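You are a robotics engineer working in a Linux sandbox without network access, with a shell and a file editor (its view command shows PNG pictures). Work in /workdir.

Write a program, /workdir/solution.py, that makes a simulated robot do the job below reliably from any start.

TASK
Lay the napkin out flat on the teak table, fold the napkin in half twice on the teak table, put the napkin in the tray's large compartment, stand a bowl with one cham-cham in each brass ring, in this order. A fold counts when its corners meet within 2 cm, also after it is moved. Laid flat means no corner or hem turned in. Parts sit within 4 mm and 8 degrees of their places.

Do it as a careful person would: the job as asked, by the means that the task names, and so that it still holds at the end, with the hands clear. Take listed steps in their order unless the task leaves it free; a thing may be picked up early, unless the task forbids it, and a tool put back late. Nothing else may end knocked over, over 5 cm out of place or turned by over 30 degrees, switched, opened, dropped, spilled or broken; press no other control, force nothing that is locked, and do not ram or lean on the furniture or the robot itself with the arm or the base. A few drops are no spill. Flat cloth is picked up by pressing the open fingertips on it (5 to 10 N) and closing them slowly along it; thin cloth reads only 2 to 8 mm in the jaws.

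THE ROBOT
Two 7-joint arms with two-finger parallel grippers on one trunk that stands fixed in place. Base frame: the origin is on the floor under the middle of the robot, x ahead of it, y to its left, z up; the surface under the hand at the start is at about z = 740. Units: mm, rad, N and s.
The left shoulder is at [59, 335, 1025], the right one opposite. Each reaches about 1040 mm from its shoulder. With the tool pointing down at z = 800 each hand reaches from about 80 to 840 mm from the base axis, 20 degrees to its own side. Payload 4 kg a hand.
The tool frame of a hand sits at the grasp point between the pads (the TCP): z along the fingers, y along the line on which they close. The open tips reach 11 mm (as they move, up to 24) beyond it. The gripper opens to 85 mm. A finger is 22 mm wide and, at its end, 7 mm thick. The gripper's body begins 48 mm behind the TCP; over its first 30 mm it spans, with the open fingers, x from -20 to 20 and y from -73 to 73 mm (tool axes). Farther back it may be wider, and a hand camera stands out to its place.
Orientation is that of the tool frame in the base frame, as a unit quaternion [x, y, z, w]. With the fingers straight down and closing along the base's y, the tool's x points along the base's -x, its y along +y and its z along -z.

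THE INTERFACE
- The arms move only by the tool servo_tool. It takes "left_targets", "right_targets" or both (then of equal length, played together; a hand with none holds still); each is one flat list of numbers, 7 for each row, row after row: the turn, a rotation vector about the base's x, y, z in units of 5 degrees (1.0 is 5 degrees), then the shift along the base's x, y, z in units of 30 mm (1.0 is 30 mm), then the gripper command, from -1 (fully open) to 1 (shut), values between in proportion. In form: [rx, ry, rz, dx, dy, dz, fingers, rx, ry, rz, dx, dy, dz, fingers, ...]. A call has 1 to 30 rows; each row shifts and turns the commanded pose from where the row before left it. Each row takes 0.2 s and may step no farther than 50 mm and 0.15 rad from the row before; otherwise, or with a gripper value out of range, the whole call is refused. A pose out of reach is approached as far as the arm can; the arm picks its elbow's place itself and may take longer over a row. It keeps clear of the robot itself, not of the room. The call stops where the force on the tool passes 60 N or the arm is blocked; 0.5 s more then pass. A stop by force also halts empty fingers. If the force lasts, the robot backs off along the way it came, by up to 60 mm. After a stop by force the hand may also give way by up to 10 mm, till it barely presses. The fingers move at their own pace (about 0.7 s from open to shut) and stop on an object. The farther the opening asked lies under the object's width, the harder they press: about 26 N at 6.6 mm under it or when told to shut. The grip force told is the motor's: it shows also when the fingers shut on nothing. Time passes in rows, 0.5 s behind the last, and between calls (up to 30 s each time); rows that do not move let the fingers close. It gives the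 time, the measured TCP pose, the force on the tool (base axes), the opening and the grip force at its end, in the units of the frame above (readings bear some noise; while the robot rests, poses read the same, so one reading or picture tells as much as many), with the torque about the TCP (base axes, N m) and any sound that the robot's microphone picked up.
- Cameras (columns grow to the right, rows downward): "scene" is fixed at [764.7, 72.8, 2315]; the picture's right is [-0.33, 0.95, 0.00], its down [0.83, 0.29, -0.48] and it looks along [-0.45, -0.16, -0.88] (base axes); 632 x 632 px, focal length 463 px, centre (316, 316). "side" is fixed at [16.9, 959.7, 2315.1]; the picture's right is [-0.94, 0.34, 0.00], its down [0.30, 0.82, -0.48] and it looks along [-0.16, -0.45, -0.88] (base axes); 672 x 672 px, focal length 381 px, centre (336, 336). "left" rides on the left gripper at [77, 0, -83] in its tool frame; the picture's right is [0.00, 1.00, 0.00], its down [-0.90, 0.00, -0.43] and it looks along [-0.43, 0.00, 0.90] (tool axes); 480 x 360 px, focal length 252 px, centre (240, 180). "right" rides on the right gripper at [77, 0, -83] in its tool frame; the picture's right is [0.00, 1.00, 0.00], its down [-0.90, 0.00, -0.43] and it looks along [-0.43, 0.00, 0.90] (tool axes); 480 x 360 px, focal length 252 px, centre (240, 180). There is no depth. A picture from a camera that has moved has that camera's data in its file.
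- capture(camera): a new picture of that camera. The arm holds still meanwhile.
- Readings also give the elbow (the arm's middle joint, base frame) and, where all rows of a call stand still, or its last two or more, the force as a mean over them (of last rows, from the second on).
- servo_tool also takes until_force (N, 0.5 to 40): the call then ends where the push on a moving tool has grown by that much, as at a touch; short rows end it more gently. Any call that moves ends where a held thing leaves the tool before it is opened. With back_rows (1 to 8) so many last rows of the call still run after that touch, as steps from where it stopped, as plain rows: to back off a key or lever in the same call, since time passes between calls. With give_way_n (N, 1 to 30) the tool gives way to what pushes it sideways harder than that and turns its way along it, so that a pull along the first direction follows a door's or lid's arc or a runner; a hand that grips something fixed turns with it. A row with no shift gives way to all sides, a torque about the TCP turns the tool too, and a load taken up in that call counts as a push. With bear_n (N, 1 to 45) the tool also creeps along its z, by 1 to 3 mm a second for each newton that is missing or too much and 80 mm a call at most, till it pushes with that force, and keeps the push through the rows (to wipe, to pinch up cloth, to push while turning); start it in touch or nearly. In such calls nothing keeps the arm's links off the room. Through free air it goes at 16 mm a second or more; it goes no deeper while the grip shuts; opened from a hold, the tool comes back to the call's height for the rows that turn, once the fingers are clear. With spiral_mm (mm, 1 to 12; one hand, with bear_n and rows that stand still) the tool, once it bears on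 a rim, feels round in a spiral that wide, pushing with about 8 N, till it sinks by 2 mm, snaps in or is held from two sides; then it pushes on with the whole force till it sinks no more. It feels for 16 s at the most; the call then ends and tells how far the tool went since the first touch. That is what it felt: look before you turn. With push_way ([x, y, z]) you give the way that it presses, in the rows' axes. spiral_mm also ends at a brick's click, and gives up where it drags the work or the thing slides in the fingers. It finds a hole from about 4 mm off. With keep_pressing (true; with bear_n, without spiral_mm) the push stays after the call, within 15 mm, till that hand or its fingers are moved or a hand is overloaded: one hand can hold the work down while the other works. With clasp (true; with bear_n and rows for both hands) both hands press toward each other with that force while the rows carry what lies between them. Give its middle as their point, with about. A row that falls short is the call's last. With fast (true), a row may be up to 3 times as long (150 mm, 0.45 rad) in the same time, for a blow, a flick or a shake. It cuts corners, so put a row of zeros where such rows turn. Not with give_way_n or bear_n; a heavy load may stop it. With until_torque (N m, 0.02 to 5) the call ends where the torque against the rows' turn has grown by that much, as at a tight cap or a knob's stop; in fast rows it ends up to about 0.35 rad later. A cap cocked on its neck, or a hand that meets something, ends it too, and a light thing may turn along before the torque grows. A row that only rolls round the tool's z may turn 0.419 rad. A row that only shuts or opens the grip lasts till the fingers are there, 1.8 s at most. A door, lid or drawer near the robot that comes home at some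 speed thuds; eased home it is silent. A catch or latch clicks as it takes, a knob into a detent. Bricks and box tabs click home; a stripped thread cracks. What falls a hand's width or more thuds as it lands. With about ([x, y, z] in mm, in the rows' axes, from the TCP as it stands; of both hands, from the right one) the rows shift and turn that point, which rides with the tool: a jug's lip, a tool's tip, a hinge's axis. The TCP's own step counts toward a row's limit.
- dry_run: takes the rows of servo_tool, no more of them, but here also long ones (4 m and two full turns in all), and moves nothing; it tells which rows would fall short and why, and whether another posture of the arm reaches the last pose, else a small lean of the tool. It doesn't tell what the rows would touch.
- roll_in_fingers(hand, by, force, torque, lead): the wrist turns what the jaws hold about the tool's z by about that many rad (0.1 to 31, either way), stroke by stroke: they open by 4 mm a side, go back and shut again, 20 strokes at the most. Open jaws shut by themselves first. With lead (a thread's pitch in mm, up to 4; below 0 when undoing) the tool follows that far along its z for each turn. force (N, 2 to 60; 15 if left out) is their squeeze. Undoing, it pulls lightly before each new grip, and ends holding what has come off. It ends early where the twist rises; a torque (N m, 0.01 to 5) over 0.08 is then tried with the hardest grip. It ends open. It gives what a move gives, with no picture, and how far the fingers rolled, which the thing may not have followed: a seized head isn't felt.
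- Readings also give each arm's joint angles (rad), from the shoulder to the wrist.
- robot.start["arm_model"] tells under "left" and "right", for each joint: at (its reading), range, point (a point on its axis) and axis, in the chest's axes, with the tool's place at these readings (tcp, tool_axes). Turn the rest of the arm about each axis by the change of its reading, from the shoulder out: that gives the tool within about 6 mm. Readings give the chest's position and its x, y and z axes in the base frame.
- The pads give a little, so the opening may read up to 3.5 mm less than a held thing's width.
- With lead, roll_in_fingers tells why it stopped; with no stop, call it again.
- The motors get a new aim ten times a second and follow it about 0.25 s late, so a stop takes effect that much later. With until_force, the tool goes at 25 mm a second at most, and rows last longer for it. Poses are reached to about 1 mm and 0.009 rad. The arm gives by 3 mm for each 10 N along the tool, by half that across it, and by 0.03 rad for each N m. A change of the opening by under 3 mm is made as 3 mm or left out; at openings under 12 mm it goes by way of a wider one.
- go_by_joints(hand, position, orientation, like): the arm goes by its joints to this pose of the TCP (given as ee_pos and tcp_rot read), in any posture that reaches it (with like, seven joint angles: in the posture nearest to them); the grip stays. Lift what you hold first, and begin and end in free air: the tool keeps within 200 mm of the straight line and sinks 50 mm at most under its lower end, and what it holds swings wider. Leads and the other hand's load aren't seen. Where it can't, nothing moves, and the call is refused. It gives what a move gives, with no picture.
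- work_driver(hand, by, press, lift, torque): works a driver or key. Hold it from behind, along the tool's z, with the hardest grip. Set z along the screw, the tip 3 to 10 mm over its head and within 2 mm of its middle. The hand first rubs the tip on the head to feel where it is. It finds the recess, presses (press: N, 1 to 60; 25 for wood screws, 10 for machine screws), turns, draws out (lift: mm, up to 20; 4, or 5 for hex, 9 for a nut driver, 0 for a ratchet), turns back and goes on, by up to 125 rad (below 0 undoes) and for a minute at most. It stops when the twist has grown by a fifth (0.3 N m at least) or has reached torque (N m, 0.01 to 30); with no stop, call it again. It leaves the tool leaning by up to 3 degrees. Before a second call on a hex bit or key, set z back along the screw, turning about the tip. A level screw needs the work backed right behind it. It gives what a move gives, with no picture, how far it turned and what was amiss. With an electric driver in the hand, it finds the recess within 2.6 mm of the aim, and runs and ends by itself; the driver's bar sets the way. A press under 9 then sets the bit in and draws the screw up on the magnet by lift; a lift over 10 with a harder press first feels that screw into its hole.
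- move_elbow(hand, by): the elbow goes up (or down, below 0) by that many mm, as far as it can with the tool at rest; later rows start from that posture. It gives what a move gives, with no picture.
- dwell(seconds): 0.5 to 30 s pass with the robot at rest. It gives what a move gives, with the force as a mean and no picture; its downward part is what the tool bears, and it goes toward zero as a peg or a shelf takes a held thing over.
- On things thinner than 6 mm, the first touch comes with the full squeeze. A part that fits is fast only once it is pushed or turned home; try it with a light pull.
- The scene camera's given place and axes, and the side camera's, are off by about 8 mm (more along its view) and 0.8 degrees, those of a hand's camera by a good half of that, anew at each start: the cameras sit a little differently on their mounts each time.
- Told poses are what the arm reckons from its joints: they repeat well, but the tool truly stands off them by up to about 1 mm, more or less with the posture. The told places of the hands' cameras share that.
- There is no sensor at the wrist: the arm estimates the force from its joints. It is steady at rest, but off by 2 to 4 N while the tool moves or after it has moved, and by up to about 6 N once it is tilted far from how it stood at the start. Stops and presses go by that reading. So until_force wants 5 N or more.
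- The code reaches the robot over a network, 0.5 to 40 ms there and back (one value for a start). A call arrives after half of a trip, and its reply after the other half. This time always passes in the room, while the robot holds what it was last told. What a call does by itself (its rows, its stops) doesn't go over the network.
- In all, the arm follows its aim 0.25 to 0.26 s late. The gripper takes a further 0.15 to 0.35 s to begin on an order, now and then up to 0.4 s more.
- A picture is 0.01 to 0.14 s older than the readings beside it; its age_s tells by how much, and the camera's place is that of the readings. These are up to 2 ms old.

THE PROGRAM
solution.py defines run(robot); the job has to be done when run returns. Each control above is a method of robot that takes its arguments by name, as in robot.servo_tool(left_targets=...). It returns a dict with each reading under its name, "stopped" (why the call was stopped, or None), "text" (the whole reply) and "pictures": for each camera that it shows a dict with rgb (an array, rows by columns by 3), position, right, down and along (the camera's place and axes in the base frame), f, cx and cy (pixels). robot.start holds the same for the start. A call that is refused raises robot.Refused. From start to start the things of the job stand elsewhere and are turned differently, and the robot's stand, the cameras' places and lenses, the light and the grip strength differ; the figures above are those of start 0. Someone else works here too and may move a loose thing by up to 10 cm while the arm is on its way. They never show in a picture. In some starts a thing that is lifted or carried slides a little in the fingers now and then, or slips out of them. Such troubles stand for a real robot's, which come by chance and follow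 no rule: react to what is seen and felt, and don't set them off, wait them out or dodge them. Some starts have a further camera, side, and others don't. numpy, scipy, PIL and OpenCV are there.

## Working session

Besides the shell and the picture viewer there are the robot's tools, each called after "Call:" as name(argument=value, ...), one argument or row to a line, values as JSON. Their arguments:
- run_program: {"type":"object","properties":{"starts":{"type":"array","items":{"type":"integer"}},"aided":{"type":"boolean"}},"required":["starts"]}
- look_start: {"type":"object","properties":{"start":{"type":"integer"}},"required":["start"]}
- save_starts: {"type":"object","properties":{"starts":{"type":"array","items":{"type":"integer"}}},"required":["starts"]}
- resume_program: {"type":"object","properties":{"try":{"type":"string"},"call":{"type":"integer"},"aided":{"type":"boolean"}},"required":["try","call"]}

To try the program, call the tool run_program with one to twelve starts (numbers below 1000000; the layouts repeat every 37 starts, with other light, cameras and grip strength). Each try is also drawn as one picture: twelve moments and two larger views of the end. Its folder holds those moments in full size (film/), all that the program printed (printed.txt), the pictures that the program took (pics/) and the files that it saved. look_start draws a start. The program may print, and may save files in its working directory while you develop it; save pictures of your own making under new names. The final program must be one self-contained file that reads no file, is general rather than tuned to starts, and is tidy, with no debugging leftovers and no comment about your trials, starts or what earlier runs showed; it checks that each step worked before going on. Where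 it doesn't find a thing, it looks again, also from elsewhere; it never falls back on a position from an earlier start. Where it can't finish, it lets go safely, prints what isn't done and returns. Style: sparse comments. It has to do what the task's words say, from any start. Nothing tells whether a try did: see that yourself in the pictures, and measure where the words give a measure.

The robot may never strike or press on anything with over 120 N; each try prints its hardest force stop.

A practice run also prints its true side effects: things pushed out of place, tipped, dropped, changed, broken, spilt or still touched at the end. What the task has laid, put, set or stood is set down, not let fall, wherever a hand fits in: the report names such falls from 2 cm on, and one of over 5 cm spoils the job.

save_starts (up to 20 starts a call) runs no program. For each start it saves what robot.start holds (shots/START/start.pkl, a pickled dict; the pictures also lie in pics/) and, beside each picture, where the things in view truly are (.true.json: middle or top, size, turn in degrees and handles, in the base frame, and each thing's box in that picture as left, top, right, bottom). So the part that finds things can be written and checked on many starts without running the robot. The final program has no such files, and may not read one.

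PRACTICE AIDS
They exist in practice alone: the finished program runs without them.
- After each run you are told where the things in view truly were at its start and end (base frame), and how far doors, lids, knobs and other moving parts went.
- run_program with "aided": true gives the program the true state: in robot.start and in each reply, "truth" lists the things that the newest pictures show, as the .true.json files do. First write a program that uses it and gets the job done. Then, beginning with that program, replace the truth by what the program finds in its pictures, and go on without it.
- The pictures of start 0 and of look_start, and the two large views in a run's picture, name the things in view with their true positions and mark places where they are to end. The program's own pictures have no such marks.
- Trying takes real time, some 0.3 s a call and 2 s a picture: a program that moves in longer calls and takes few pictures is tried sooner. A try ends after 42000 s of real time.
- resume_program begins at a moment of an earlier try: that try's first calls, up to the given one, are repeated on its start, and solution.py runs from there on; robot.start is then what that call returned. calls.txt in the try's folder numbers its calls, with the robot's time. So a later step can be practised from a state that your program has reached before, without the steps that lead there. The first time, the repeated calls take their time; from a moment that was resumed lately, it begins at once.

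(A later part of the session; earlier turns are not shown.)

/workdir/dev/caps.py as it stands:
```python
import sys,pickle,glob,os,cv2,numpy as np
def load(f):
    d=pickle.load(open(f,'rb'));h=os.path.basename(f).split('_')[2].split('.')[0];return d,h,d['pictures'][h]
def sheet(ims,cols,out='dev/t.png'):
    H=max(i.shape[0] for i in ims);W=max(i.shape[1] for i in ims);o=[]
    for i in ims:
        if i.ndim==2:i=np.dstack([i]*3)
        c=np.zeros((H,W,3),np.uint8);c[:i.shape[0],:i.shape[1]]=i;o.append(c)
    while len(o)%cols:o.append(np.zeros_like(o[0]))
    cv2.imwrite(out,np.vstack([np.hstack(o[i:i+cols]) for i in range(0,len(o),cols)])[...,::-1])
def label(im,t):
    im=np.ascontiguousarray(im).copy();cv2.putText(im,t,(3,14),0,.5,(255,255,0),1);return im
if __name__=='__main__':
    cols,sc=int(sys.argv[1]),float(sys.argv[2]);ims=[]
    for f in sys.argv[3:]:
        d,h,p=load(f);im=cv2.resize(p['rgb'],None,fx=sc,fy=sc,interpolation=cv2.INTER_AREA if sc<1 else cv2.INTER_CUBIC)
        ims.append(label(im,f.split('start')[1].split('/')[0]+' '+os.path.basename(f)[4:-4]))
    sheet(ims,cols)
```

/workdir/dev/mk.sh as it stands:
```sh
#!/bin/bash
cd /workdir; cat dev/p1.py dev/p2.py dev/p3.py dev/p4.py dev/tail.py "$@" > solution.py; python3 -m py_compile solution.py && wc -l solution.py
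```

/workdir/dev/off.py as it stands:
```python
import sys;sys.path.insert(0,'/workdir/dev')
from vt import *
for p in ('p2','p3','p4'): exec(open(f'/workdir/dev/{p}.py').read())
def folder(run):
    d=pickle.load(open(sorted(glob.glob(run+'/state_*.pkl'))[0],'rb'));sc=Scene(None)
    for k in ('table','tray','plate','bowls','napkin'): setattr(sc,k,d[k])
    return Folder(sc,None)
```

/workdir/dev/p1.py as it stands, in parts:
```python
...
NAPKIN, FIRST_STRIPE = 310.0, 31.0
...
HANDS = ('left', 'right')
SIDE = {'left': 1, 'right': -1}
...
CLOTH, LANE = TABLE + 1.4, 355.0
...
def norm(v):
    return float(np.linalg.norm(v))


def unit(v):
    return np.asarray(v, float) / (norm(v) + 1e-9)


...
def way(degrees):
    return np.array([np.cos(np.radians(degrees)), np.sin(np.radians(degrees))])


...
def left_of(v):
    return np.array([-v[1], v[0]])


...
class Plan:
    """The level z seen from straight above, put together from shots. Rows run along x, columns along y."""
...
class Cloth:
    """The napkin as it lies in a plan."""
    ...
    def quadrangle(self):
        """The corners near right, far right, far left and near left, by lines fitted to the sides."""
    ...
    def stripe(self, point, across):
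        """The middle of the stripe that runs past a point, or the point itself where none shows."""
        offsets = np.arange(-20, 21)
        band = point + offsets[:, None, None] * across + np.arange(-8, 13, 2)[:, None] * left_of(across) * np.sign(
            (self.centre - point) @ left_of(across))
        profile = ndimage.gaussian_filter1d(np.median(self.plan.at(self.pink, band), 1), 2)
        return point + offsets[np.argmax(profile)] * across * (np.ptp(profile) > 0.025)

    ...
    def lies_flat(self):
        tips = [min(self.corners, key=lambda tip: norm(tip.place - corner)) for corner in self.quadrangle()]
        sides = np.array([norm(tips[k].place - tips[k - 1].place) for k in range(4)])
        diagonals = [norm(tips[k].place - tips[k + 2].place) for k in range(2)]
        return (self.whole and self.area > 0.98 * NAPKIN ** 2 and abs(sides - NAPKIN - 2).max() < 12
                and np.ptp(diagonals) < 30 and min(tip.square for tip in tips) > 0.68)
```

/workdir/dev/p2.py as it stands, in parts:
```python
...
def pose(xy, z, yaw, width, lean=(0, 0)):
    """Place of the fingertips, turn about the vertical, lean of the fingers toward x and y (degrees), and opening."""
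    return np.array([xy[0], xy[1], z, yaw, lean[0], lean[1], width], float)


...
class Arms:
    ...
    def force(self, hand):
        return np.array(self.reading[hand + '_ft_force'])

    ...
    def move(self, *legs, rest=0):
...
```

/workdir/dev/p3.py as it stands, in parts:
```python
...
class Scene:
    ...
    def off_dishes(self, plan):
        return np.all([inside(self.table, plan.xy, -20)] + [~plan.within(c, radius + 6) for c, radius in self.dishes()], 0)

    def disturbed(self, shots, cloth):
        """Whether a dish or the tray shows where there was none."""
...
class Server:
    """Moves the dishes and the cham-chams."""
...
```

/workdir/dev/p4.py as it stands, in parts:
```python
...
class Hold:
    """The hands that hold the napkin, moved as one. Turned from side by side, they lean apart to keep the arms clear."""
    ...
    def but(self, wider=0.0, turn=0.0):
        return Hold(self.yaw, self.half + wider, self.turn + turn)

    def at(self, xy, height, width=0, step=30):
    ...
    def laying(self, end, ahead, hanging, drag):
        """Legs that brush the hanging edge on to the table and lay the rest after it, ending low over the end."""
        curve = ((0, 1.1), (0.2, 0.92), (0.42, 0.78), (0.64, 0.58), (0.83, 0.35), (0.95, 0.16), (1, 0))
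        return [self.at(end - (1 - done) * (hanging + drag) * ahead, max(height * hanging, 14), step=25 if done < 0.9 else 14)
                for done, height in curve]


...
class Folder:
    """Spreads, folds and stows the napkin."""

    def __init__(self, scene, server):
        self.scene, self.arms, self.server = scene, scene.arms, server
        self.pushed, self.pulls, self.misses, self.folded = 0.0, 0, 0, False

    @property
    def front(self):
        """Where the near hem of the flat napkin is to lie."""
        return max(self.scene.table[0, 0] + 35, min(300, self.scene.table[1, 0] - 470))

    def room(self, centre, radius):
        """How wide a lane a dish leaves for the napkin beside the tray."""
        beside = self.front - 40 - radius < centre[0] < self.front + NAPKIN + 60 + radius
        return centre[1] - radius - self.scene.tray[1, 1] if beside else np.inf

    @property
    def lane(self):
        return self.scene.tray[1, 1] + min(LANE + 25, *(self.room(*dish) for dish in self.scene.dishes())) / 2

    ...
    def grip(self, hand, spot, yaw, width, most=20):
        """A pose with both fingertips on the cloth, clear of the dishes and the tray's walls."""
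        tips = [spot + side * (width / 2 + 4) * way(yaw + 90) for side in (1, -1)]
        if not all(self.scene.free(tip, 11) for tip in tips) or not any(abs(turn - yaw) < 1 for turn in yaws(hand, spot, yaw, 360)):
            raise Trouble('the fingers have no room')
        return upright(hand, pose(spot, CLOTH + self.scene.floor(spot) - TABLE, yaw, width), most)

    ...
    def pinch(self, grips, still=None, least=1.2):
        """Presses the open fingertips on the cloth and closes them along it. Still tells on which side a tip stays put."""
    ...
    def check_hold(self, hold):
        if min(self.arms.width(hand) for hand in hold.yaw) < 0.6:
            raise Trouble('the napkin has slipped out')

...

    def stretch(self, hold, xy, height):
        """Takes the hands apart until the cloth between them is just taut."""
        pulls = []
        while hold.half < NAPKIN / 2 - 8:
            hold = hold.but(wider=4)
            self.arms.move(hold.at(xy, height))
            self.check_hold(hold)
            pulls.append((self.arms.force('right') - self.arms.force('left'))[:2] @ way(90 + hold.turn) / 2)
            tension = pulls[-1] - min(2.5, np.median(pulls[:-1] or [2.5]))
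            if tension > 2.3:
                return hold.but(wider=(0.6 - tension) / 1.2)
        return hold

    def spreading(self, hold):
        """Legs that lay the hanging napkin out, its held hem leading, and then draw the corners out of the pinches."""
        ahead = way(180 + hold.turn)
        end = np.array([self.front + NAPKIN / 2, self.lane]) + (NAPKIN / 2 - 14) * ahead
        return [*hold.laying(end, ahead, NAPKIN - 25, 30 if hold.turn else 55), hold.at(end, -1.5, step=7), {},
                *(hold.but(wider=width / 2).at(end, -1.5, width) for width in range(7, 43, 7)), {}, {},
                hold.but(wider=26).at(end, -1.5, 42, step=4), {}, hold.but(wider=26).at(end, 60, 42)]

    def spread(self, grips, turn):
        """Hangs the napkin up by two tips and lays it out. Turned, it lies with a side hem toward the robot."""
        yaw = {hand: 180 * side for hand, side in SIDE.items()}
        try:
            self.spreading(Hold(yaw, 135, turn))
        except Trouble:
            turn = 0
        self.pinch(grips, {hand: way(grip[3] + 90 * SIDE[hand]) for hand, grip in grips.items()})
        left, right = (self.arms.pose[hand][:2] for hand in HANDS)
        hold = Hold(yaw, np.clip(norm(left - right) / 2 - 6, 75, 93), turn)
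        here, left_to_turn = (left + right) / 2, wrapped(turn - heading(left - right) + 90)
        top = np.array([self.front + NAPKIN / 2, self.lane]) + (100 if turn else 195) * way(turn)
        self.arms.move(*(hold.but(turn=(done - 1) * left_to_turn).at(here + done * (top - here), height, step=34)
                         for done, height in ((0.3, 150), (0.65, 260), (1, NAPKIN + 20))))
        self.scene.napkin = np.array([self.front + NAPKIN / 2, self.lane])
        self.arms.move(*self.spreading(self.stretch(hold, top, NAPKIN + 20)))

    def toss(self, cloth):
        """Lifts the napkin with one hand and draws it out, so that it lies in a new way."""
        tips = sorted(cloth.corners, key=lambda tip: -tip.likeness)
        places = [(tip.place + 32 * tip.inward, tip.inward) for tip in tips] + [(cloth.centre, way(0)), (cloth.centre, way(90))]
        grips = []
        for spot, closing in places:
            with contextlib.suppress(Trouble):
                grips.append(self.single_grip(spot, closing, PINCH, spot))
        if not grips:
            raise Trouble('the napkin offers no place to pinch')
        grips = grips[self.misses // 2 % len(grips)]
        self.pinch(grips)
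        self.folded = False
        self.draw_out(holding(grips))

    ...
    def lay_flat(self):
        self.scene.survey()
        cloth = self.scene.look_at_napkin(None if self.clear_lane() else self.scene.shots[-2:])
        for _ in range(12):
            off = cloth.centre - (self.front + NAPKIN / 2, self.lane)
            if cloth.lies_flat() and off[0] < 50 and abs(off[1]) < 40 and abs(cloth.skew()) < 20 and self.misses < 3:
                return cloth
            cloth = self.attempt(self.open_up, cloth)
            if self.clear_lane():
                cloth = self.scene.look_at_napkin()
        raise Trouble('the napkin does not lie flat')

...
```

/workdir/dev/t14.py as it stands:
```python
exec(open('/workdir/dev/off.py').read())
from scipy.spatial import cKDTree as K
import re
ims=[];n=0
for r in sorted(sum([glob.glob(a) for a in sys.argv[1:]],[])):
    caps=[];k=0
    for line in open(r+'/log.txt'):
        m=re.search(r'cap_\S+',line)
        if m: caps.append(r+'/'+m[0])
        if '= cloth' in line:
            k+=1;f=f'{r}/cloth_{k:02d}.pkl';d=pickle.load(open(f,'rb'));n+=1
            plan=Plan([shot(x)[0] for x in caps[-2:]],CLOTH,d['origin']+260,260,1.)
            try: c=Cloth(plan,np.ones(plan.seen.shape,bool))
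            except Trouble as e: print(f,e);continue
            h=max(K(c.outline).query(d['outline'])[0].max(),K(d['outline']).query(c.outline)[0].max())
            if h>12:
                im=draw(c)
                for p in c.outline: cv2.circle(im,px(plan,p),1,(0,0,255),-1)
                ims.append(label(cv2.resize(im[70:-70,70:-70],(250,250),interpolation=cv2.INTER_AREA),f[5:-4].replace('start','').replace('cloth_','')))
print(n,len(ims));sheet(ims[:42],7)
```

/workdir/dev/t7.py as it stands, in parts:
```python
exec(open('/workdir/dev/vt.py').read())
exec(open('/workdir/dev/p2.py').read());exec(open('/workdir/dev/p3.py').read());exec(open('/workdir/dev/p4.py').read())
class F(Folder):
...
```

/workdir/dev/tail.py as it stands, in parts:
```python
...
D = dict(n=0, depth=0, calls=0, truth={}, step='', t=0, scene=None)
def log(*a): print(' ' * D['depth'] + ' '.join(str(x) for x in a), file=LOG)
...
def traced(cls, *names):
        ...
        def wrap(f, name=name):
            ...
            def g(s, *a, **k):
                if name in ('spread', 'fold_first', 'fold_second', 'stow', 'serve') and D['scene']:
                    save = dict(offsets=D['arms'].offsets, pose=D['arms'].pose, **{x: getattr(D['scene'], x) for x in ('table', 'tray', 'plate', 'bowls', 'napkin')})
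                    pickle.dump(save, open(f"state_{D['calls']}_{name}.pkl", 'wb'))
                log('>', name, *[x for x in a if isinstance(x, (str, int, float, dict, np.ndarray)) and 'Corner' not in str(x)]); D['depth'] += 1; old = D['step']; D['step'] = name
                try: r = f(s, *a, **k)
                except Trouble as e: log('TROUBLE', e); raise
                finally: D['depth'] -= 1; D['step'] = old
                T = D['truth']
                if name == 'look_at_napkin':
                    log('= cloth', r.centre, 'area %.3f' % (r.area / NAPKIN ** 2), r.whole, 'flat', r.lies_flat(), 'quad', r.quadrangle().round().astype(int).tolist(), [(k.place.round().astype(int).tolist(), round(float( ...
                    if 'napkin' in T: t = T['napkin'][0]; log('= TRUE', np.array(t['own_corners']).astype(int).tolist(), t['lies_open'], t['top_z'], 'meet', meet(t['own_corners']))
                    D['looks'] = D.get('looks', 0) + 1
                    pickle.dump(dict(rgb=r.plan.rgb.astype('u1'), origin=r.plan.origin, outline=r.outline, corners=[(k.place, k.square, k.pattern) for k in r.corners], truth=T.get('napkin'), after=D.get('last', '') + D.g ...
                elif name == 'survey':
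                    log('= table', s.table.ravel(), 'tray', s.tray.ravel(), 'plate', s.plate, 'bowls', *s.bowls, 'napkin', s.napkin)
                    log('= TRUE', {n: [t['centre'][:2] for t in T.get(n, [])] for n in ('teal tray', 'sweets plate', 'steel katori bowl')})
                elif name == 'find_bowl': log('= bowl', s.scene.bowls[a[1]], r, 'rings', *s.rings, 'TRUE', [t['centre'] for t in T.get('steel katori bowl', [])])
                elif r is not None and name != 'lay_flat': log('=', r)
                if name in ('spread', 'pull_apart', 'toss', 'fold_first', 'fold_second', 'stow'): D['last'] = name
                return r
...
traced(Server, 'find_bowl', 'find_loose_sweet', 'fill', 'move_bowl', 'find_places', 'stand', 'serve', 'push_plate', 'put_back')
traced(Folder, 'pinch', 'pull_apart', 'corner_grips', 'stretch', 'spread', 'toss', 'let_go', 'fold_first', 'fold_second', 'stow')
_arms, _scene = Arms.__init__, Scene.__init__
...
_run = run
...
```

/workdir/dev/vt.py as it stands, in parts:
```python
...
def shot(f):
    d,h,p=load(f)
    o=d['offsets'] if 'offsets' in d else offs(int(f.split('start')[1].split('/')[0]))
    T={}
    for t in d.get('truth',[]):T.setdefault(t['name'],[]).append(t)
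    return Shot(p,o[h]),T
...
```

```bash
cd /workdir && python3 - <<'EOF'
s=open('/workdir/dev/p4.py').read()
a=s.index("    def stretch("); b=s.index("    def toss(")
s=s[:a]+'''    def stretch(self, hold, xy, height):
        """Takes the hands apart until the cloth between them is just taut."""
        pulls = []
        while hold.half < NAPKIN / 2 - 8:
            hold = hold.but(wider=4)
            self.arms.move(hold.at(xy, height))
            self.check_hold(hold)
            pulls.append((self.arms.force('right')[1] - self.arms.force('left')[1]) / 2)
            tension = pulls[-1] - min(2.2, np.median(pulls[:-1] or [2.2]))
            if tension > 2.3:
                return hold.but(wider=(0.6 - tension) / 1.2)
        return hold

    def spreading(self, hold, turn):
        """Legs that turn the hanging napkin, lay it out with its held hem leading, and draw the corners out of the pinches."""
        legs = [hold.but(turn=done * turn).at(self.middle + 90 * done * way(turn), NAPKIN + 18) for done in (0.33, 0.67, 1)]
        hold, ahead = hold.but(turn=turn), way(180 + turn)
        end = self.middle + (NAPKIN / 2 - 14) * ahead
        return [*legs, *hold.laying(end, ahead, NAPKIN - 25, 30 if turn else 55), hold.at(end, -1.5, step=7), {},
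                *(hold.but(wider=width / 2).at(end, -1.5, width) for width in range(7, 43, 7)), {}, {},
                hold.but(wider=26).at(end, -1.5, 42, step=4), {}, hold.but(wider=26).at(end, 60, 42)]

    def spread(self, grips, turn):
        """Hangs the napkin up by two tips and lays it out. Turned, it lies with a side hem toward the robot."""
        self.pinch(grips, {hand: way(grip[3] + 90 * SIDE[hand]) for hand, grip in grips.items()})
        left, right = (self.arms.pose[hand][:2] for hand in HANDS)
        hold = Hold({hand: 180 * side for hand, side in SIDE.items()}, np.clip(norm(left - right) / 2 - 6, 72, 93))
        self.scene.napkin = self.middle
        self.arms.move(hold.at((0.35 * (left + right)[0] + 0.3 * self.middle[0], self.lane), 150), hold.at(self.middle, NAPKIN + 20, step=36))
        hold = self.stretch(hold, self.middle, NAPKIN + 20)
        try:
            legs = self.spreading(hold, turn)
        except Trouble:
            legs = self.spreading(hold, -turn)
        self.arms.move(*legs)

'''+s[b:]
s=s.replace('''    @property
    def compartment(self):''','''    @property
    def middle(self):
        return np.array([self.front + NAPKIN / 2, self.lane])

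    @property
    def compartment(self):''')
s=s.replace("off = cloth.centre - (self.front + NAPKIN / 2, self.lane)","off = cloth.centre - self.middle")
open('/workdir/dev/p4.py','w').write(s)
s=open('/workdir/dev/tail.py').read()
s=s.replace("'pinch', 'pull_apart', 'corner_grips', 'stretch', 'spread'","'pinch', 'pull_apart', 'spread'")
s=s.replace("D['last'] = name","D['last'] = name + (str(a[1]) if name == 'spread' else '')")
s=s.replace("if name in ('spread', 'fold_first', 'fold_second', 'stow', 'serve') and","if name in ('spread', 'toss', 'fold_first', 'fold_second', 'stow', 'serve') and")
s=s.replace("'quad', r.quadrangle()","'rect', np.sort(cv2.minAreaRect(r.outline.astype('f'))[1]), 'quad', r.quadrangle()")
s=s.replace("except Trouble as e: log('TROUBLE', e); raise","except Trouble as e: log('TROUBLE', e); D['last'] = name + '!'; raise")
open('/workdir/dev/tail.py','w').write(s)
EOF
cat > dev/x7.py <<'EOF'
def trial(robot):
    global TRIES
    TRIES = 1
    _a = Folder.attempt
    def attempt(s, step, cloth):
        D['acts'] = D.get('acts', 0) + 1
        if D['acts'] > 6 and step.__name__ == 'open_up': raise RuntimeError('enough')
        return _a(s, step, cloth)
    Folder.attempt = attempt
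    Server.serve = lambda s: None
    _run(robot)
EOF
dev/mk.sh dev/x7.py; python3 - <<'EOF'
exec(open('/workdir/dev/off.py').read())
import re
for r in sorted(glob.glob('runs/021*')):
    f=folder(r);caps=[];k=0;out=[]
    for line in open(r+'/log.txt'):
        m=re.search(r'cap_\S+',line)
        if m: caps.append(r+'/'+m[0])
        if '= cloth' in line:
            k+=1;d=pickle.load(open(f'{r}/cloth_{k:02d}.pkl','rb'));sh=[shot(x)[0] for x in caps[-2:]];f.scene.napkin=d['origin']+260
            plan=Plan(sh,CLOTH,f.scene.napkin,260,1.);c=Cloth(plan,f.scene.off_dishes(plan));t=time.time();out.append(int(f.scene.disturbed(sh,c)))
            if c.lies_flat():
                q=c.quadrangle();al=unit(q[1]+q[2]-q[0]-q[3]);out.append([round(float((c.stripe(m,al)-m)@al)) for m in ((q[0]+q[1])/2+(0,15),(q[2]+q[3])/2-(0,15))])
            if d['after']=='fold_first':
                q=c.quadrangle();al=unit(q[0]+q[1]-q[2]-q[3]);m=q[::3].mean(0)+30*left_of(al);out.append((round(float((c.stripe(m,al)-m)@al)),np.sort(cv2.minAreaRect(c.outline.astype('f'))[1]).round().tolist()))
    print(r,out,round(time.time()-t,1))
EOF
```

```text
1375 solution.py
runs/021_start38 [0, 0] 0.2
runs/021_start41 [0, 0, 0, 0, [2, 2], 0, (-6, [161.0, 318.0]), 0, 0] 0.2
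runs/021_start42 [0, 0, 0, 0, 0] 0.2
runs/021_start43 [0, 0, 0, 0, 0, 0] 0.2
runs/021_start45 [0, 0, 0, 0, 0, 0] 0.2
runs/021_start47 [0, 0, 0, 0] 0.2
runs/021_start51 [0, 0, 0, 0, 0, 0] 0.2
runs/021_start54 [0, 0, 0, 0, 0, [3, 2], 0, [3, 0], 0, (-4, [162.0, 319.0]), 0, 0] 0.2
runs/021_start59 [0, 0, 0, 0, 0, 0] 0.2
runs/021_start64 [0, 0] 0.2
runs/021_start77 [0, 0, 0, 0, 0, [1, 5], 0, (-3, [162.0, 321.0]), 0, 0] 0.2
runs/021_start87 [0, 0, 0, [-4, -8], 0, [-4, -8], 0, (-2, [162.0, 324.0]), 0, 0] 0.2
```

Call:
run_program(
  starts=[466,452,449,445,471,454,461,465,457,446,469,453],
  aided=true,
)

```text
start 466: the program ran to its end; ended at 227 s after 116 calls; force stops 0; side effects: none; picture: runs/033_start466/film.png
truly, at the start (base frame, mm): napkin middle [686.0, -104.0, 767.0], its own corners [[774.0, -157.0, 741.0], [722.0, -62.0, 740.0], [677.0, -6.0, 741.0], [586.0, -186.0, 748.0]], 24% lying open; teak table top [733.0, -142.0, 740.0], turned 90.0 degrees; tray's large compartment top [684.0, -450.0, 744.0], turned 90.0 degrees; steel katori bowl middle [515.0, 267.0, 754.0], turned -65.0 degrees; coconut cham-cham middle [675.0, 169.0, 755.0], turned -162.0 degrees; steel katori bowl middle [504.0, 80.0, 754.0], turned 83.0 degrees; coconut cham-cham middle [692.0, 117.0, 755.0], turned -162.0 degrees; sweets plate middle [684.0, 143.0, 748.0], turned 108.0 degrees; teal tray middle [633.0, -450.0, 749.0], turned -90.0 degrees; large brass crown middle [655.0, 455.0, 747.0], turned -90.0 degrees
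truly, at the end (base frame, mm): napkin middle [624.0, -210.0, 747.0], its own corners [[769.0, -147.0, 747.0], [531.0, -126.0, 748.0], [497.0, -256.0, 741.0], [756.0, -291.0, 741.0]], 63% lying open; teak table top [733.0, -142.0, 740.0], turned 90.0 degrees; tray's large compartment top [684.0, -450.0, 744.0], turned 90.0 degrees; steel katori bowl middle [515.0, 267.0, 754.0], turned -65.0 degrees; coconut cham-cham middle [675.0, 169.0, 755.0], turned -162.0 degrees; steel katori bowl middle [504.0, 80.0, 754.0], turned 83.0 degrees; coconut cham-cham middle [692.0, 117.0, 755.0], turned -162.0 degrees; teal tray middle [633.0, -450.0, 749.0], turned -90.0 degrees; sweets plate middle [684.0, 143.0, 748.0], turned 108.0 degrees
EXC RuntimeError('enough')

start 452: the program ran to its end; ended at 164 s after 85 calls; force stops 0; side effects: none; picture: runs/033_start452/film.png
truly, at the start (base frame, mm): napkin middle [493.0, -19.0, 763.0], its own corners [[574.0, -84.0, 741.0], [544.0, 11.0, 741.0], [493.0, 67.0, 741.0], [402.0, -107.0, 741.0]], 25% lying open; teak table top [583.0, -92.0, 740.0], turned 90.0 degrees; tray's large compartment top [534.0, -400.0, 744.0], turned 90.0 degrees; steel katori bowl middle [356.0, 299.0, 754.0], turned -138.0 degrees; coconut cham-cham middle [521.0, 174.0, 755.0], turned 168.0 degrees; steel katori bowl middle [492.0, 326.0, 754.0], turned 74.0 degrees; coconut cham-cham middle [510.0, 120.0, 755.0], turned 168.0 degrees; sweets plate middle [516.0, 147.0, 748.0], turned 78.0 degrees; teal tray middle [483.0, -400.0, 749.0], turned -90.0 degrees
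truly, at the end (base frame, mm): napkin middle [621.0, -91.0, 756.0], its own corners [[661.0, -151.0, 753.0], [565.0, -113.0, 741.0], [531.0, -163.0, 741.0], [672.0, -151.0, 741.0]], 22% lying open; teak table top [583.0, -92.0, 740.0], turned 90.0 degrees; tray's large compartment top [534.0, -400.0, 744.0], turned 90.0 degrees; steel katori bowl middle [356.0, 299.0, 754.0], turned -138.0 degrees; coconut cham-cham middle [521.0, 174.0, 755.0], turned 168.0 degrees; steel katori bowl middle [492.0, 326.0, 754.0], turned 74.0 degrees; coconut cham-cham middle [510.0, 120.0, 755.0], turned 168.0 degrees; sweets plate middle [516.0, 147.0, 748.0], turned 78.0 degrees; teal tray middle [483.0, -400.0, 749.0], turned -90.0 degrees
Trying again: stopped in row 9 (left hand): the held thing left the tool; the commanded pose is now the measured one
EXC RuntimeError('enough')

start 449: the program ran to its end; ended at 249 s after 132 calls; force stops 0; side effects: none; picture: runs/033_start449/film.png
truly, at the start (base frame, mm): napkin middle [584.0, -41.0, 767.0], its own corners [[670.0, -97.0, 741.0], [621.0, 8.0, 740.0], [587.0, 56.0, 741.0], [490.0, -125.0, 741.0]], 25% lying open; tray's large compartment top [584.0, -350.0, 744.0], turned 90.0 degrees; steel katori bowl middle [400.0, 357.0, 754.0], turned -154.0 degrees; coconut cham-cham middle [680.0, 244.0, 755.0], turned -168.0 degrees; steel katori bowl middle [526.0, 177.0, 754.0], turned -108.0 degrees; coconut cham-cham middle [692.0, 191.0, 755.0], turned -168.0 degrees; sweets plate middle [686.0, 218.0, 748.0], turned 102.0 degrees; teal tray middle [533.0, -350.0, 749.0], turned -90.0 degrees
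truly, at the end (base frame, mm): napkin middle [580.0, -111.0, 744.0], its own corners [[632.0, -10.0, 741.0], [637.0, -22.0, 741.0], [654.0, -43.0, 741.0], [640.0, -36.0, 746.0]], 29% lying open; teak table top [633.0, -42.0, 740.0], turned 90.0 degrees; tray's large compartment top [584.0, -350.0, 744.0], turned 90.0 degrees; steel katori bowl middle [400.0, 357.0, 754.0], turned -154.0 degrees; coconut cham-cham middle [680.0, 244.0, 755.0], turned -168.0 degrees; steel katori bowl middle [526.0, 177.0, 754.0], turned -108.0 degrees; coconut cham-cham middle [692.0, 191.0, 755.0], turned -168.0 degrees; burner body middle [555.0, 675.0, 754.0], turned -90.0 degrees; large brass crown middle [555.0, 555.0, 747.0], turned -90.0 degrees
Trying again: the napkin does not lie as it should
Not done: the napkin is not folded twice and in the tray

start 445: the program ran to its end; ended at 164 s after 94 calls; force stops 0; side effects: none; picture: runs/033_start445/film.png
truly, at the start (base frame, mm): napkin middle [558.0, -28.0, 768.0], its own corners [[661.0, -33.0, 741.0], [591.0, 54.0, 741.0], [510.0, 58.0, 741.0], [485.0, -127.0, 741.0]], 23% lying open; teak table top [683.0, 8.0, 740.0], turned 90.0 degrees; tray's large compartment top [634.0, -300.0, 744.0], turned 90.0 degrees; steel katori bowl middle [475.0, 394.0, 754.0], turned 109.0 degrees; coconut cham-cham middle [708.0, 294.0, 755.0], turned -160.0 degrees; steel katori bowl middle [500.0, 271.0, 754.0], turned -52.0 degrees; coconut cham-cham middle [726.0, 243.0, 755.0], turned -160.0 degrees; teal tray middle [583.0, -300.0, 749.0], turned -90.0 degrees; sweets plate middle [717.0, 268.0, 748.0], turned 110.0 degrees; large brass crown middle [605.0, 605.0, 747.0], turned -90.0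 degrees
truly, at the end (base frame, mm): napkin middle [564.0, -2.0, 742.0], its own corners [[415.0, -157.0, 741.0], [711.0, -155.0, 741.0], [713.0, 154.0, 741.0], [413.0, 152.0, 741.0]], 93% lying open; teak table top [683.0, 8.0, 740.0], turned 90.0 degrees; tray's large compartment top [634.0, -300.0, 744.0], turned 90.0 degrees; steel katori bowl middle [475.0, 394.0, 754.0], turned 109.0 degrees; coconut cham-cham middle [708.0, 294.0, 755.0], turned -160.0 degrees; steel katori bowl middle [500.0, 271.0, 754.0], turned -52.0 degrees; coconut cham-cham middle [726.0, 243.0, 755.0], turned -160.0 degrees; teal tray middle [583.0, -300.0, 749.0], turned -90.0 degrees; sweets plate middle [717.0, 268.0, 748.0], turned 110.0 degrees
Trying again: the pinch missed the cloth
EXC RuntimeError('enough')

start 471: the program ran to its end; ended at 202 s after 112 calls; force stops 0; side effects: none; picture: runs/033_start471/film.png
truly, at the start (base frame, mm): napkin middle [466.0, -237.0, 766.0], its own corners [[572.0, -249.0, 741.0], [508.0, -166.0, 741.0], [426.0, -141.0, 742.0], [405.0, -351.0, 741.0]], 29% lying open; teak table top [533.0, -242.0, 740.0], turned 90.0 degrees; tray's large compartment top [484.0, -550.0, 744.0], turned 90.0 degrees; steel katori bowl middle [390.0, 132.0, 754.0], turned -50.0 degrees; coconut cham-cham middle [573.0, 38.0, 755.0], turned 169.0 degrees; steel katori bowl middle [392.0, -1.0, 754.0], turned -174.0 degrees; coconut cham-cham middle [562.0, -16.0, 755.0], turned 169.0 degrees; teal tray middle [433.0, -550.0, 749.0], turned -90.0 degrees; sweets plate middle [567.0, 11.0, 748.0], turned 79.0 degrees
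truly, at the end (base frame, mm): napkin middle [439.0, -259.0, 744.0], its own corners [[572.0, -96.0, 741.0], [287.0, -140.0, 741.0], [298.0, -429.0, 742.0], [564.0, -371.0, 741.0]], 87% lying open; teak table top [533.0, -242.0, 740.0], turned 90.0 degrees; tray's large compartment top [484.0, -550.0, 744.0], turned 90.0 degrees; steel katori bowl middle [390.0, 132.0, 754.0], turned -50.0 degrees; coconut cham-cham middle [573.0, 38.0, 755.0], turned 169.0 degrees; steel katori bowl middle [392.0, -1.0, 754.0], turned -174.0 degrees; coconut cham-cham middle [562.0, -16.0, 755.0], turned 169.0 degrees; teal tray middle [433.0, -550.0, 749.0], turned -90.0 degrees; sweets plate middle [567.0, 11.0, 748.0], turned 79.0 degrees
EXC RuntimeError('enough')

start 454: the program ran to its end; ended at 185 s after 100 calls; force stops 0; side effects: none; picture: runs/033_start454/film.png
truly, at the start (base frame, mm): napkin middle [405.0, -20.0, 762.0], its own corners [[484.0, -97.0, 741.0], [465.0, 8.0, 741.0], [429.0, 71.0, 746.0], [280.0, -63.0, 741.0]], 28% lying open; teak table top [533.0, -42.0, 740.0], turned 90.0 degrees; tray's large compartment top [484.0, -350.0, 744.0], turned 90.0 degrees; steel katori bowl middle [297.0, 330.0, 754.0], turned 173.0 degrees; coconut cham-cham middle [468.0, 271.0, 755.0], turned -164.0 degrees; steel katori bowl middle [323.0, 212.0, 754.0], turned -163.0 degrees; coconut cham-cham middle [484.0, 219.0, 755.0], turned -164.0 degrees; sweets plate middle [476.0, 245.0, 748.0], turned 106.0 degrees; chrome bezel middle [565.0, 522.0, 743.0], turned -90.0 degrees; large brass crown middle [455.0, 555.0, 747.0], turned -90.0 degrees; teal tray middle [433.0, -350.0, 749.0], turned -90.0 degrees; stove knob middle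 [655.0, 525.0, 751.0], turned -55.0 degrees
truly, at the end (base frame, mm): napkin middle [453.0, -64.0, 744.0], its own corners [[292.0, 92.0, 741.0], [313.0, -211.0, 742.0], [612.0, -198.0, 741.0], [578.0, 34.0, 741.0]], 88% lying open; teak table top [533.0, -42.0, 740.0], turned 90.0 degrees; tray's large compartment top [484.0, -350.0, 744.0], turned 90.0 degrees; steel katori bowl middle [297.0, 330.0, 754.0], turned 173.0 degrees; coconut cham-cham middle [468.0, 271.0, 755.0], turned -164.0 degrees; steel katori bowl middle [323.0, 212.0, 754.0], turned -163.0 degrees; coconut cham-cham middle [484.0, 219.0, 755.0], turned -164.0 degrees; teal tray middle [433.0, -350.0, 749.0], turned -90.0 degrees; sweets plate middle [476.0, 245.0, 748.0], turned 106.0 degrees
EXC RuntimeError('enough')

start 461: the program ran to its end; ended at 204 s after 109 calls; force stops 0; side effects: none; picture: runs/033_start461/film.png
truly, at the start (base frame, mm): napkin middle [582.0, -7.0, 764.0], its own corners [[679.0, -40.0, 741.0], [610.0, 35.0, 741.0], [558.0, 74.0, 741.0], [515.0, -112.0, 741.0]], 23% lying open; teak table top [683.0, 8.0, 740.0], turned 90.0 degrees; tray's large compartment top [634.0, -300.0, 744.0], turned 90.0 degrees; steel katori bowl middle [413.0, 374.0, 754.0], turned 125.0 degrees; coconut cham-cham middle [702.0, 252.0, 755.0], turned 159.0 degrees; steel katori bowl middle [457.0, 210.0, 754.0], turned -55.0 degrees; coconut cham-cham middle [683.0, 201.0, 755.0], turned 159.0 degrees; teal tray middle [583.0, -300.0, 749.0], turned -90.0 degrees; sweets plate middle [692.0, 227.0, 748.0], turned 69.0 degrees
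truly, at the end (base frame, mm): napkin middle [564.0, -19.0, 744.0], its own corners [[423.0, 146.0, 742.0], [416.0, -167.0, 741.0], [683.0, -186.0, 745.0], [707.0, 114.0, 741.0]], 89% lying open; teak table top [683.0, 8.0, 740.0], turned 90.0 degrees; tray's large compartment top [634.0, -300.0, 744.0], turned 90.0 degrees; steel katori bowl middle [413.0, 374.0, 754.0], turned 125.0 degrees; coconut cham-cham middle [702.0, 252.0, 755.0], turned 159.0 degrees; steel katori bowl middle [457.0, 210.0, 754.0], turned -55.0 degrees; coconut cham-cham middle [683.0, 201.0, 755.0], turned 159.0 degrees; teal tray middle [583.0, -300.0, 749.0], turned -90.0 degrees; sweets plate middle [692.0, 227.0, 748.0], turned 69.0 degrees
EXC RuntimeError('enough')

start 465: the program ran to its end; ended at 217 s after 122 calls; force stops 0; side effects: none; picture: runs/033_start465/film.png
truly, at the start (base frame, mm): napkin middle [410.0, -228.0, 764.0], its own corners [[496.0, -292.0, 741.0], [470.0, -189.0, 741.0], [443.0, -129.0, 741.0], [284.0, -282.0, 741.0]], 26% lying open; teak table top [533.0, -242.0, 740.0], turned 90.0 degrees; tray's large compartment top [484.0, -550.0, 744.0], turned 90.0 degrees; steel katori bowl middle [335.0, 143.0, 754.0], turned 150.0 degrees; coconut cham-cham middle [548.0, 109.0, 755.0], turned 150.0 degrees; steel katori bowl middle [364.0, -7.0, 754.0], turned -150.0 degrees; coconut cham-cham middle [521.0, 61.0, 755.0], turned 150.0 degrees; teal tray middle [433.0, -550.0, 749.0], turned -90.0 degrees; sweets plate middle [535.0, 85.0, 748.0], turned 60.0 degrees
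truly, at the end (base frame, mm): napkin middle [437.0, -243.0, 742.0], its own corners [[288.0, -400.0, 741.0], [577.0, -383.0, 751.0], [588.0, -84.0, 741.0], [287.0, -90.0, 741.0]], 93% lying open; teak table top [533.0, -242.0, 740.0], turned 90.0 degrees; tray's large compartment top [484.0, -550.0, 744.0], turned 90.0 degrees; steel katori bowl middle [335.0, 143.0, 754.0], turned 150.0 degrees; coconut cham-cham middle [548.0, 109.0, 755.0], turned 150.0 degrees; steel katori bowl middle [364.0, -7.0, 754.0], turned -150.0 degrees; coconut cham-cham middle [521.0, 61.0, 755.0], turned 150.0 degrees; teal tray middle [433.0, -550.0, 749.0], turned -90.0 degrees; sweets plate middle [535.0, 85.0, 748.0], turned 60.0 degrees
EXC RuntimeError('enough')

start 457: the program ran to its end; ended at 165 s after 75 calls; force stops 0; side effects: none; picture: runs/033_start457/film.png
truly, at the start (base frame, mm): napkin middle [624.0, 314.0, 763.0], its own corners [[704.0, 241.0, 741.0], [688.0, 343.0, 740.0], [637.0, 405.0, 741.0], [510.0, 240.0, 741.0]], 30% lying open; teak table top [683.0, 308.0, 740.0], turned 90.0 degrees; tray's large compartment top [634.0, 0.0, 744.0], turned 90.0 degrees; steel katori bowl middle [487.0, 676.0, 754.0], turned 100.0 degrees; coconut cham-cham middle [716.0, 561.0, 755.0], turned -155.0 degrees; steel katori bowl middle [477.0, 558.0, 754.0], turned 179.0 degrees; coconut cham-cham middle [739.0, 511.0, 755.0], turned -155.0 degrees; teal tray middle [583.0, 0.0, 749.0], turned -90.0 degrees
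truly, at the end (base frame, mm): napkin middle [612.0, 346.0, 747.0], its own corners [[441.0, 441.0, 741.0], [646.0, 453.0, 741.0], [658.0, 249.0, 741.0], [586.0, 192.0, 760.0]], 54% lying open; teak table top [683.0, 308.0, 740.0], turned 90.0 degrees; tray's large compartment top [634.0, 0.0, 744.0], turned 90.0 degrees; steel katori bowl middle [487.0, 676.0, 754.0], turned 100.0 degrees; coconut cham-cham middle [716.0, 561.0, 755.0], turned -155.0 degrees; steel katori bowl middle [477.0, 558.0, 754.0], turned 179.0 degrees; coconut cham-cham middle [739.0, 511.0, 755.0], turned -155.0 degrees; teal tray middle [583.0, 0.0, 749.0], turned -90.0 degrees; sweets plate middle [727.0, 536.0, 748.0], turned 115.0 degrees
Trying again: the pinch missed the cloth
EXC RuntimeError('enough')

start 446: the program ran to its end; ended at 199 s after 106 calls; force stops 0; side effects: none; picture: runs/033_start446/film.png
truly, at the start (base frame, mm): napkin middle [533.0, -120.0, 766.0], its own corners [[630.0, -144.0, 741.0], [563.0, -73.0, 741.0], [528.0, -30.0, 741.0], [452.0, -220.0, 741.0]], 25% lying open; teak table top [583.0, -142.0, 740.0], turned 90.0 degrees; tray's large compartment top [534.0, -450.0, 744.0], turned 90.0 degrees; steel katori bowl middle [398.0, 240.0, 754.0], turned 144.0 degrees; coconut cham-cham middle [613.0, 137.0, 755.0], turned 157.0 degrees; steel katori bowl middle [408.0, 67.0, 754.0], turned 107.0 degrees; coconut cham-cham middle [592.0, 86.0, 755.0], turned 157.0 degrees; sweets plate middle [602.0, 111.0, 748.0], turned 67.0 degrees; teal tray middle [483.0, -450.0, 749.0], turned -90.0 degrees
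truly, at the end (base frame, mm): napkin middle [461.0, -157.0, 742.0], its own corners [[310.0, -306.0, 741.0], [610.0, -308.0, 743.0], [604.0, 4.0, 741.0], [327.0, -28.0, 741.0]], 91% lying open; teak table top [583.0, -142.0, 740.0], turned 90.0 degrees; tray's large compartment top [534.0, -450.0, 744.0], turned 90.0 degrees; steel katori bowl middle [398.0, 240.0, 754.0], turned 144.0 degrees; coconut cham-cham middle [613.0, 137.0, 755.0], turned 157.0 degrees; steel katori bowl middle [408.0, 67.0, 754.0], turned 107.0 degrees; coconut cham-cham middle [592.0, 86.0, 755.0], turned 157.0 degrees; teal tray middle [483.0, -450.0, 749.0], turned -90.0 degrees; sweets plate middle [602.0, 111.0, 748.0], turned 67.0 degrees
EXC RuntimeError('enough')

start 469: the program ran to its end; ended at 179 s after 96 calls; force stops 0; side effects: none; picture: runs/033_start469/film.png
truly, at the start (base frame, mm): napkin middle [337.0, -46.0, 763.0], its own corners [[424.0, -115.0, 741.0], [403.0, -17.0, 741.0], [369.0, 60.0, 741.0], [213.0, -90.0, 741.0]], 27% lying open; teak table top [483.0, -42.0, 740.0], turned 90.0 degrees; tray's large compartment top [434.0, -350.0, 744.0], turned 90.0 degrees; steel katori bowl middle [318.0, 373.0, 754.0], turned 28.0 degrees; coconut cham-cham middle [537.0, 253.0, 755.0], turned -162.0 degrees; steel katori bowl middle [315.0, 255.0, 754.0], turned -178.0 degrees; coconut cham-cham middle [554.0, 200.0, 755.0], turned -162.0 degrees; sweets plate middle [546.0, 227.0, 748.0], turned 108.0 degrees; teal tray middle [383.0, -350.0, 749.0], turned -90.0 degrees; chrome bezel middle [515.0, 522.0, 743.0], turned -90.0 degrees; stove knob middle [605.0, 525.0, 751.0], turned -55.0 degrees
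truly, at the end (base frame, mm): napkin middle [418.0, -60.0, 743.0], its own corners [[484.0, 97.0, 741.0], [476.0, 97.0, 741.0], [481.0, -214.0, 741.0], [495.0, -208.0, 741.0]], 47% lying open; teak table top [483.0, -42.0, 740.0], turned 90.0 degrees; tray's large compartment top [434.0, -350.0, 744.0], turned 90.0 degrees; steel katori bowl middle [318.0, 373.0, 754.0], turned 28.0 degrees; coconut cham-cham middle [537.0, 253.0, 755.0], turned -162.0 degrees; steel katori bowl middle [315.0, 255.0, 754.0], turned -178.0 degrees; coconut cham-cham middle [554.0, 200.0, 755.0], turned -162.0 degrees; burner body middle [405.0, 675.0, 754.0], turned -90.0 degrees; large brass crown middle [405.0, 555.0, 747.0], turned -90.0 degrees; chrome bezel middle [515.0, 522.0, 743.0], turned -90.0 degrees; blue spill dish middle [552.0, 650.0, 747.0], turned -90.0 degrees; table stove middle [485.0, 860.0, 775.0], turned -90.0 degrees; teal tray middle [383.0, -350.0, 749.0], turned -90.0 degrees; stove knob middle [605.0, 525.0, 751.0], turned -55.0 degrees
Trying again: the pinch missed the cloth
Trying again: the napkin does not lie as it should
Not done: the napkin is not folded twice and in the tray

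start 453: the program ran to its end; ended at 212 s after 119 calls; force stops 0; side effects: none; picture: runs/033_start453/film.png
truly, at the start (base frame, mm): napkin middle [389.0, 10.0, 764.0], its own corners [[458.0, -55.0, 741.0], [462.0, 50.0, 741.0], [422.0, 112.0, 741.0], [275.0, -48.0, 741.0]], 23% lying open; teak table top [483.0, 58.0, 740.0], turned 90.0 degrees; tray's large compartment top [434.0, -250.0, 744.0], turned 90.0 degrees; steel katori bowl middle [376.0, 472.0, 754.0], turned 4.0 degrees; coconut cham-cham middle [560.0, 372.0, 755.0], turned 142.0 degrees; steel katori bowl middle [297.0, 350.0, 754.0], turned 105.0 degrees; coconut cham-cham middle [526.0, 328.0, 755.0], turned 142.0 degrees; sweets plate middle [543.0, 350.0, 748.0], turned 52.0 degrees; chrome bezel middle [515.0, 622.0, 743.0], turned -90.0 degrees; teal tray middle [383.0, -250.0, 749.0], turned -90.0 degrees; stove knob middle [605.0, 625.0, 751.0], turned -55.0 degrees; large brass crown middle [405.0, 655.0, 747.0], turned -90.0 degrees
truly, at the end (base frame, mm): napkin middle [447.0, 41.0, 742.0], its own corners [[295.0, -121.0, 741.0], [593.0, -107.0, 741.0], [589.0, 165.0, 741.0], [292.0, 191.0, 741.0]], 95% lying open; teak table top [483.0, 58.0, 740.0], turned 90.0 degrees; tray's large compartment top [434.0, -250.0, 744.0], turned 90.0 degrees; steel katori bowl middle [376.0, 472.0, 754.0], turned 4.0 degrees; coconut cham-cham middle [560.0, 372.0, 755.0], turned 142.0 degrees; steel katori bowl middle [297.0, 350.0, 754.0], turned 105.0 degrees; coconut cham-cham middle [526.0, 328.0, 755.0], turned 142.0 degrees; teal tray middle [383.0, -250.0, 749.0], turned -90.0 degrees; sweets plate middle [543.0, 350.0, 748.0], turned 52.0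 degrees
EXC RuntimeError('enough')
```

```bash
cd /workdir
python3 dev/cl.py 8 235 runs/033_start{466,452,449,445,471,454}; cp dev/t.png dev/t1.png; python3 dev/cl.py 8 235 runs/033_start{461,465,457,446,469,453}
```

```text
(no output)
```

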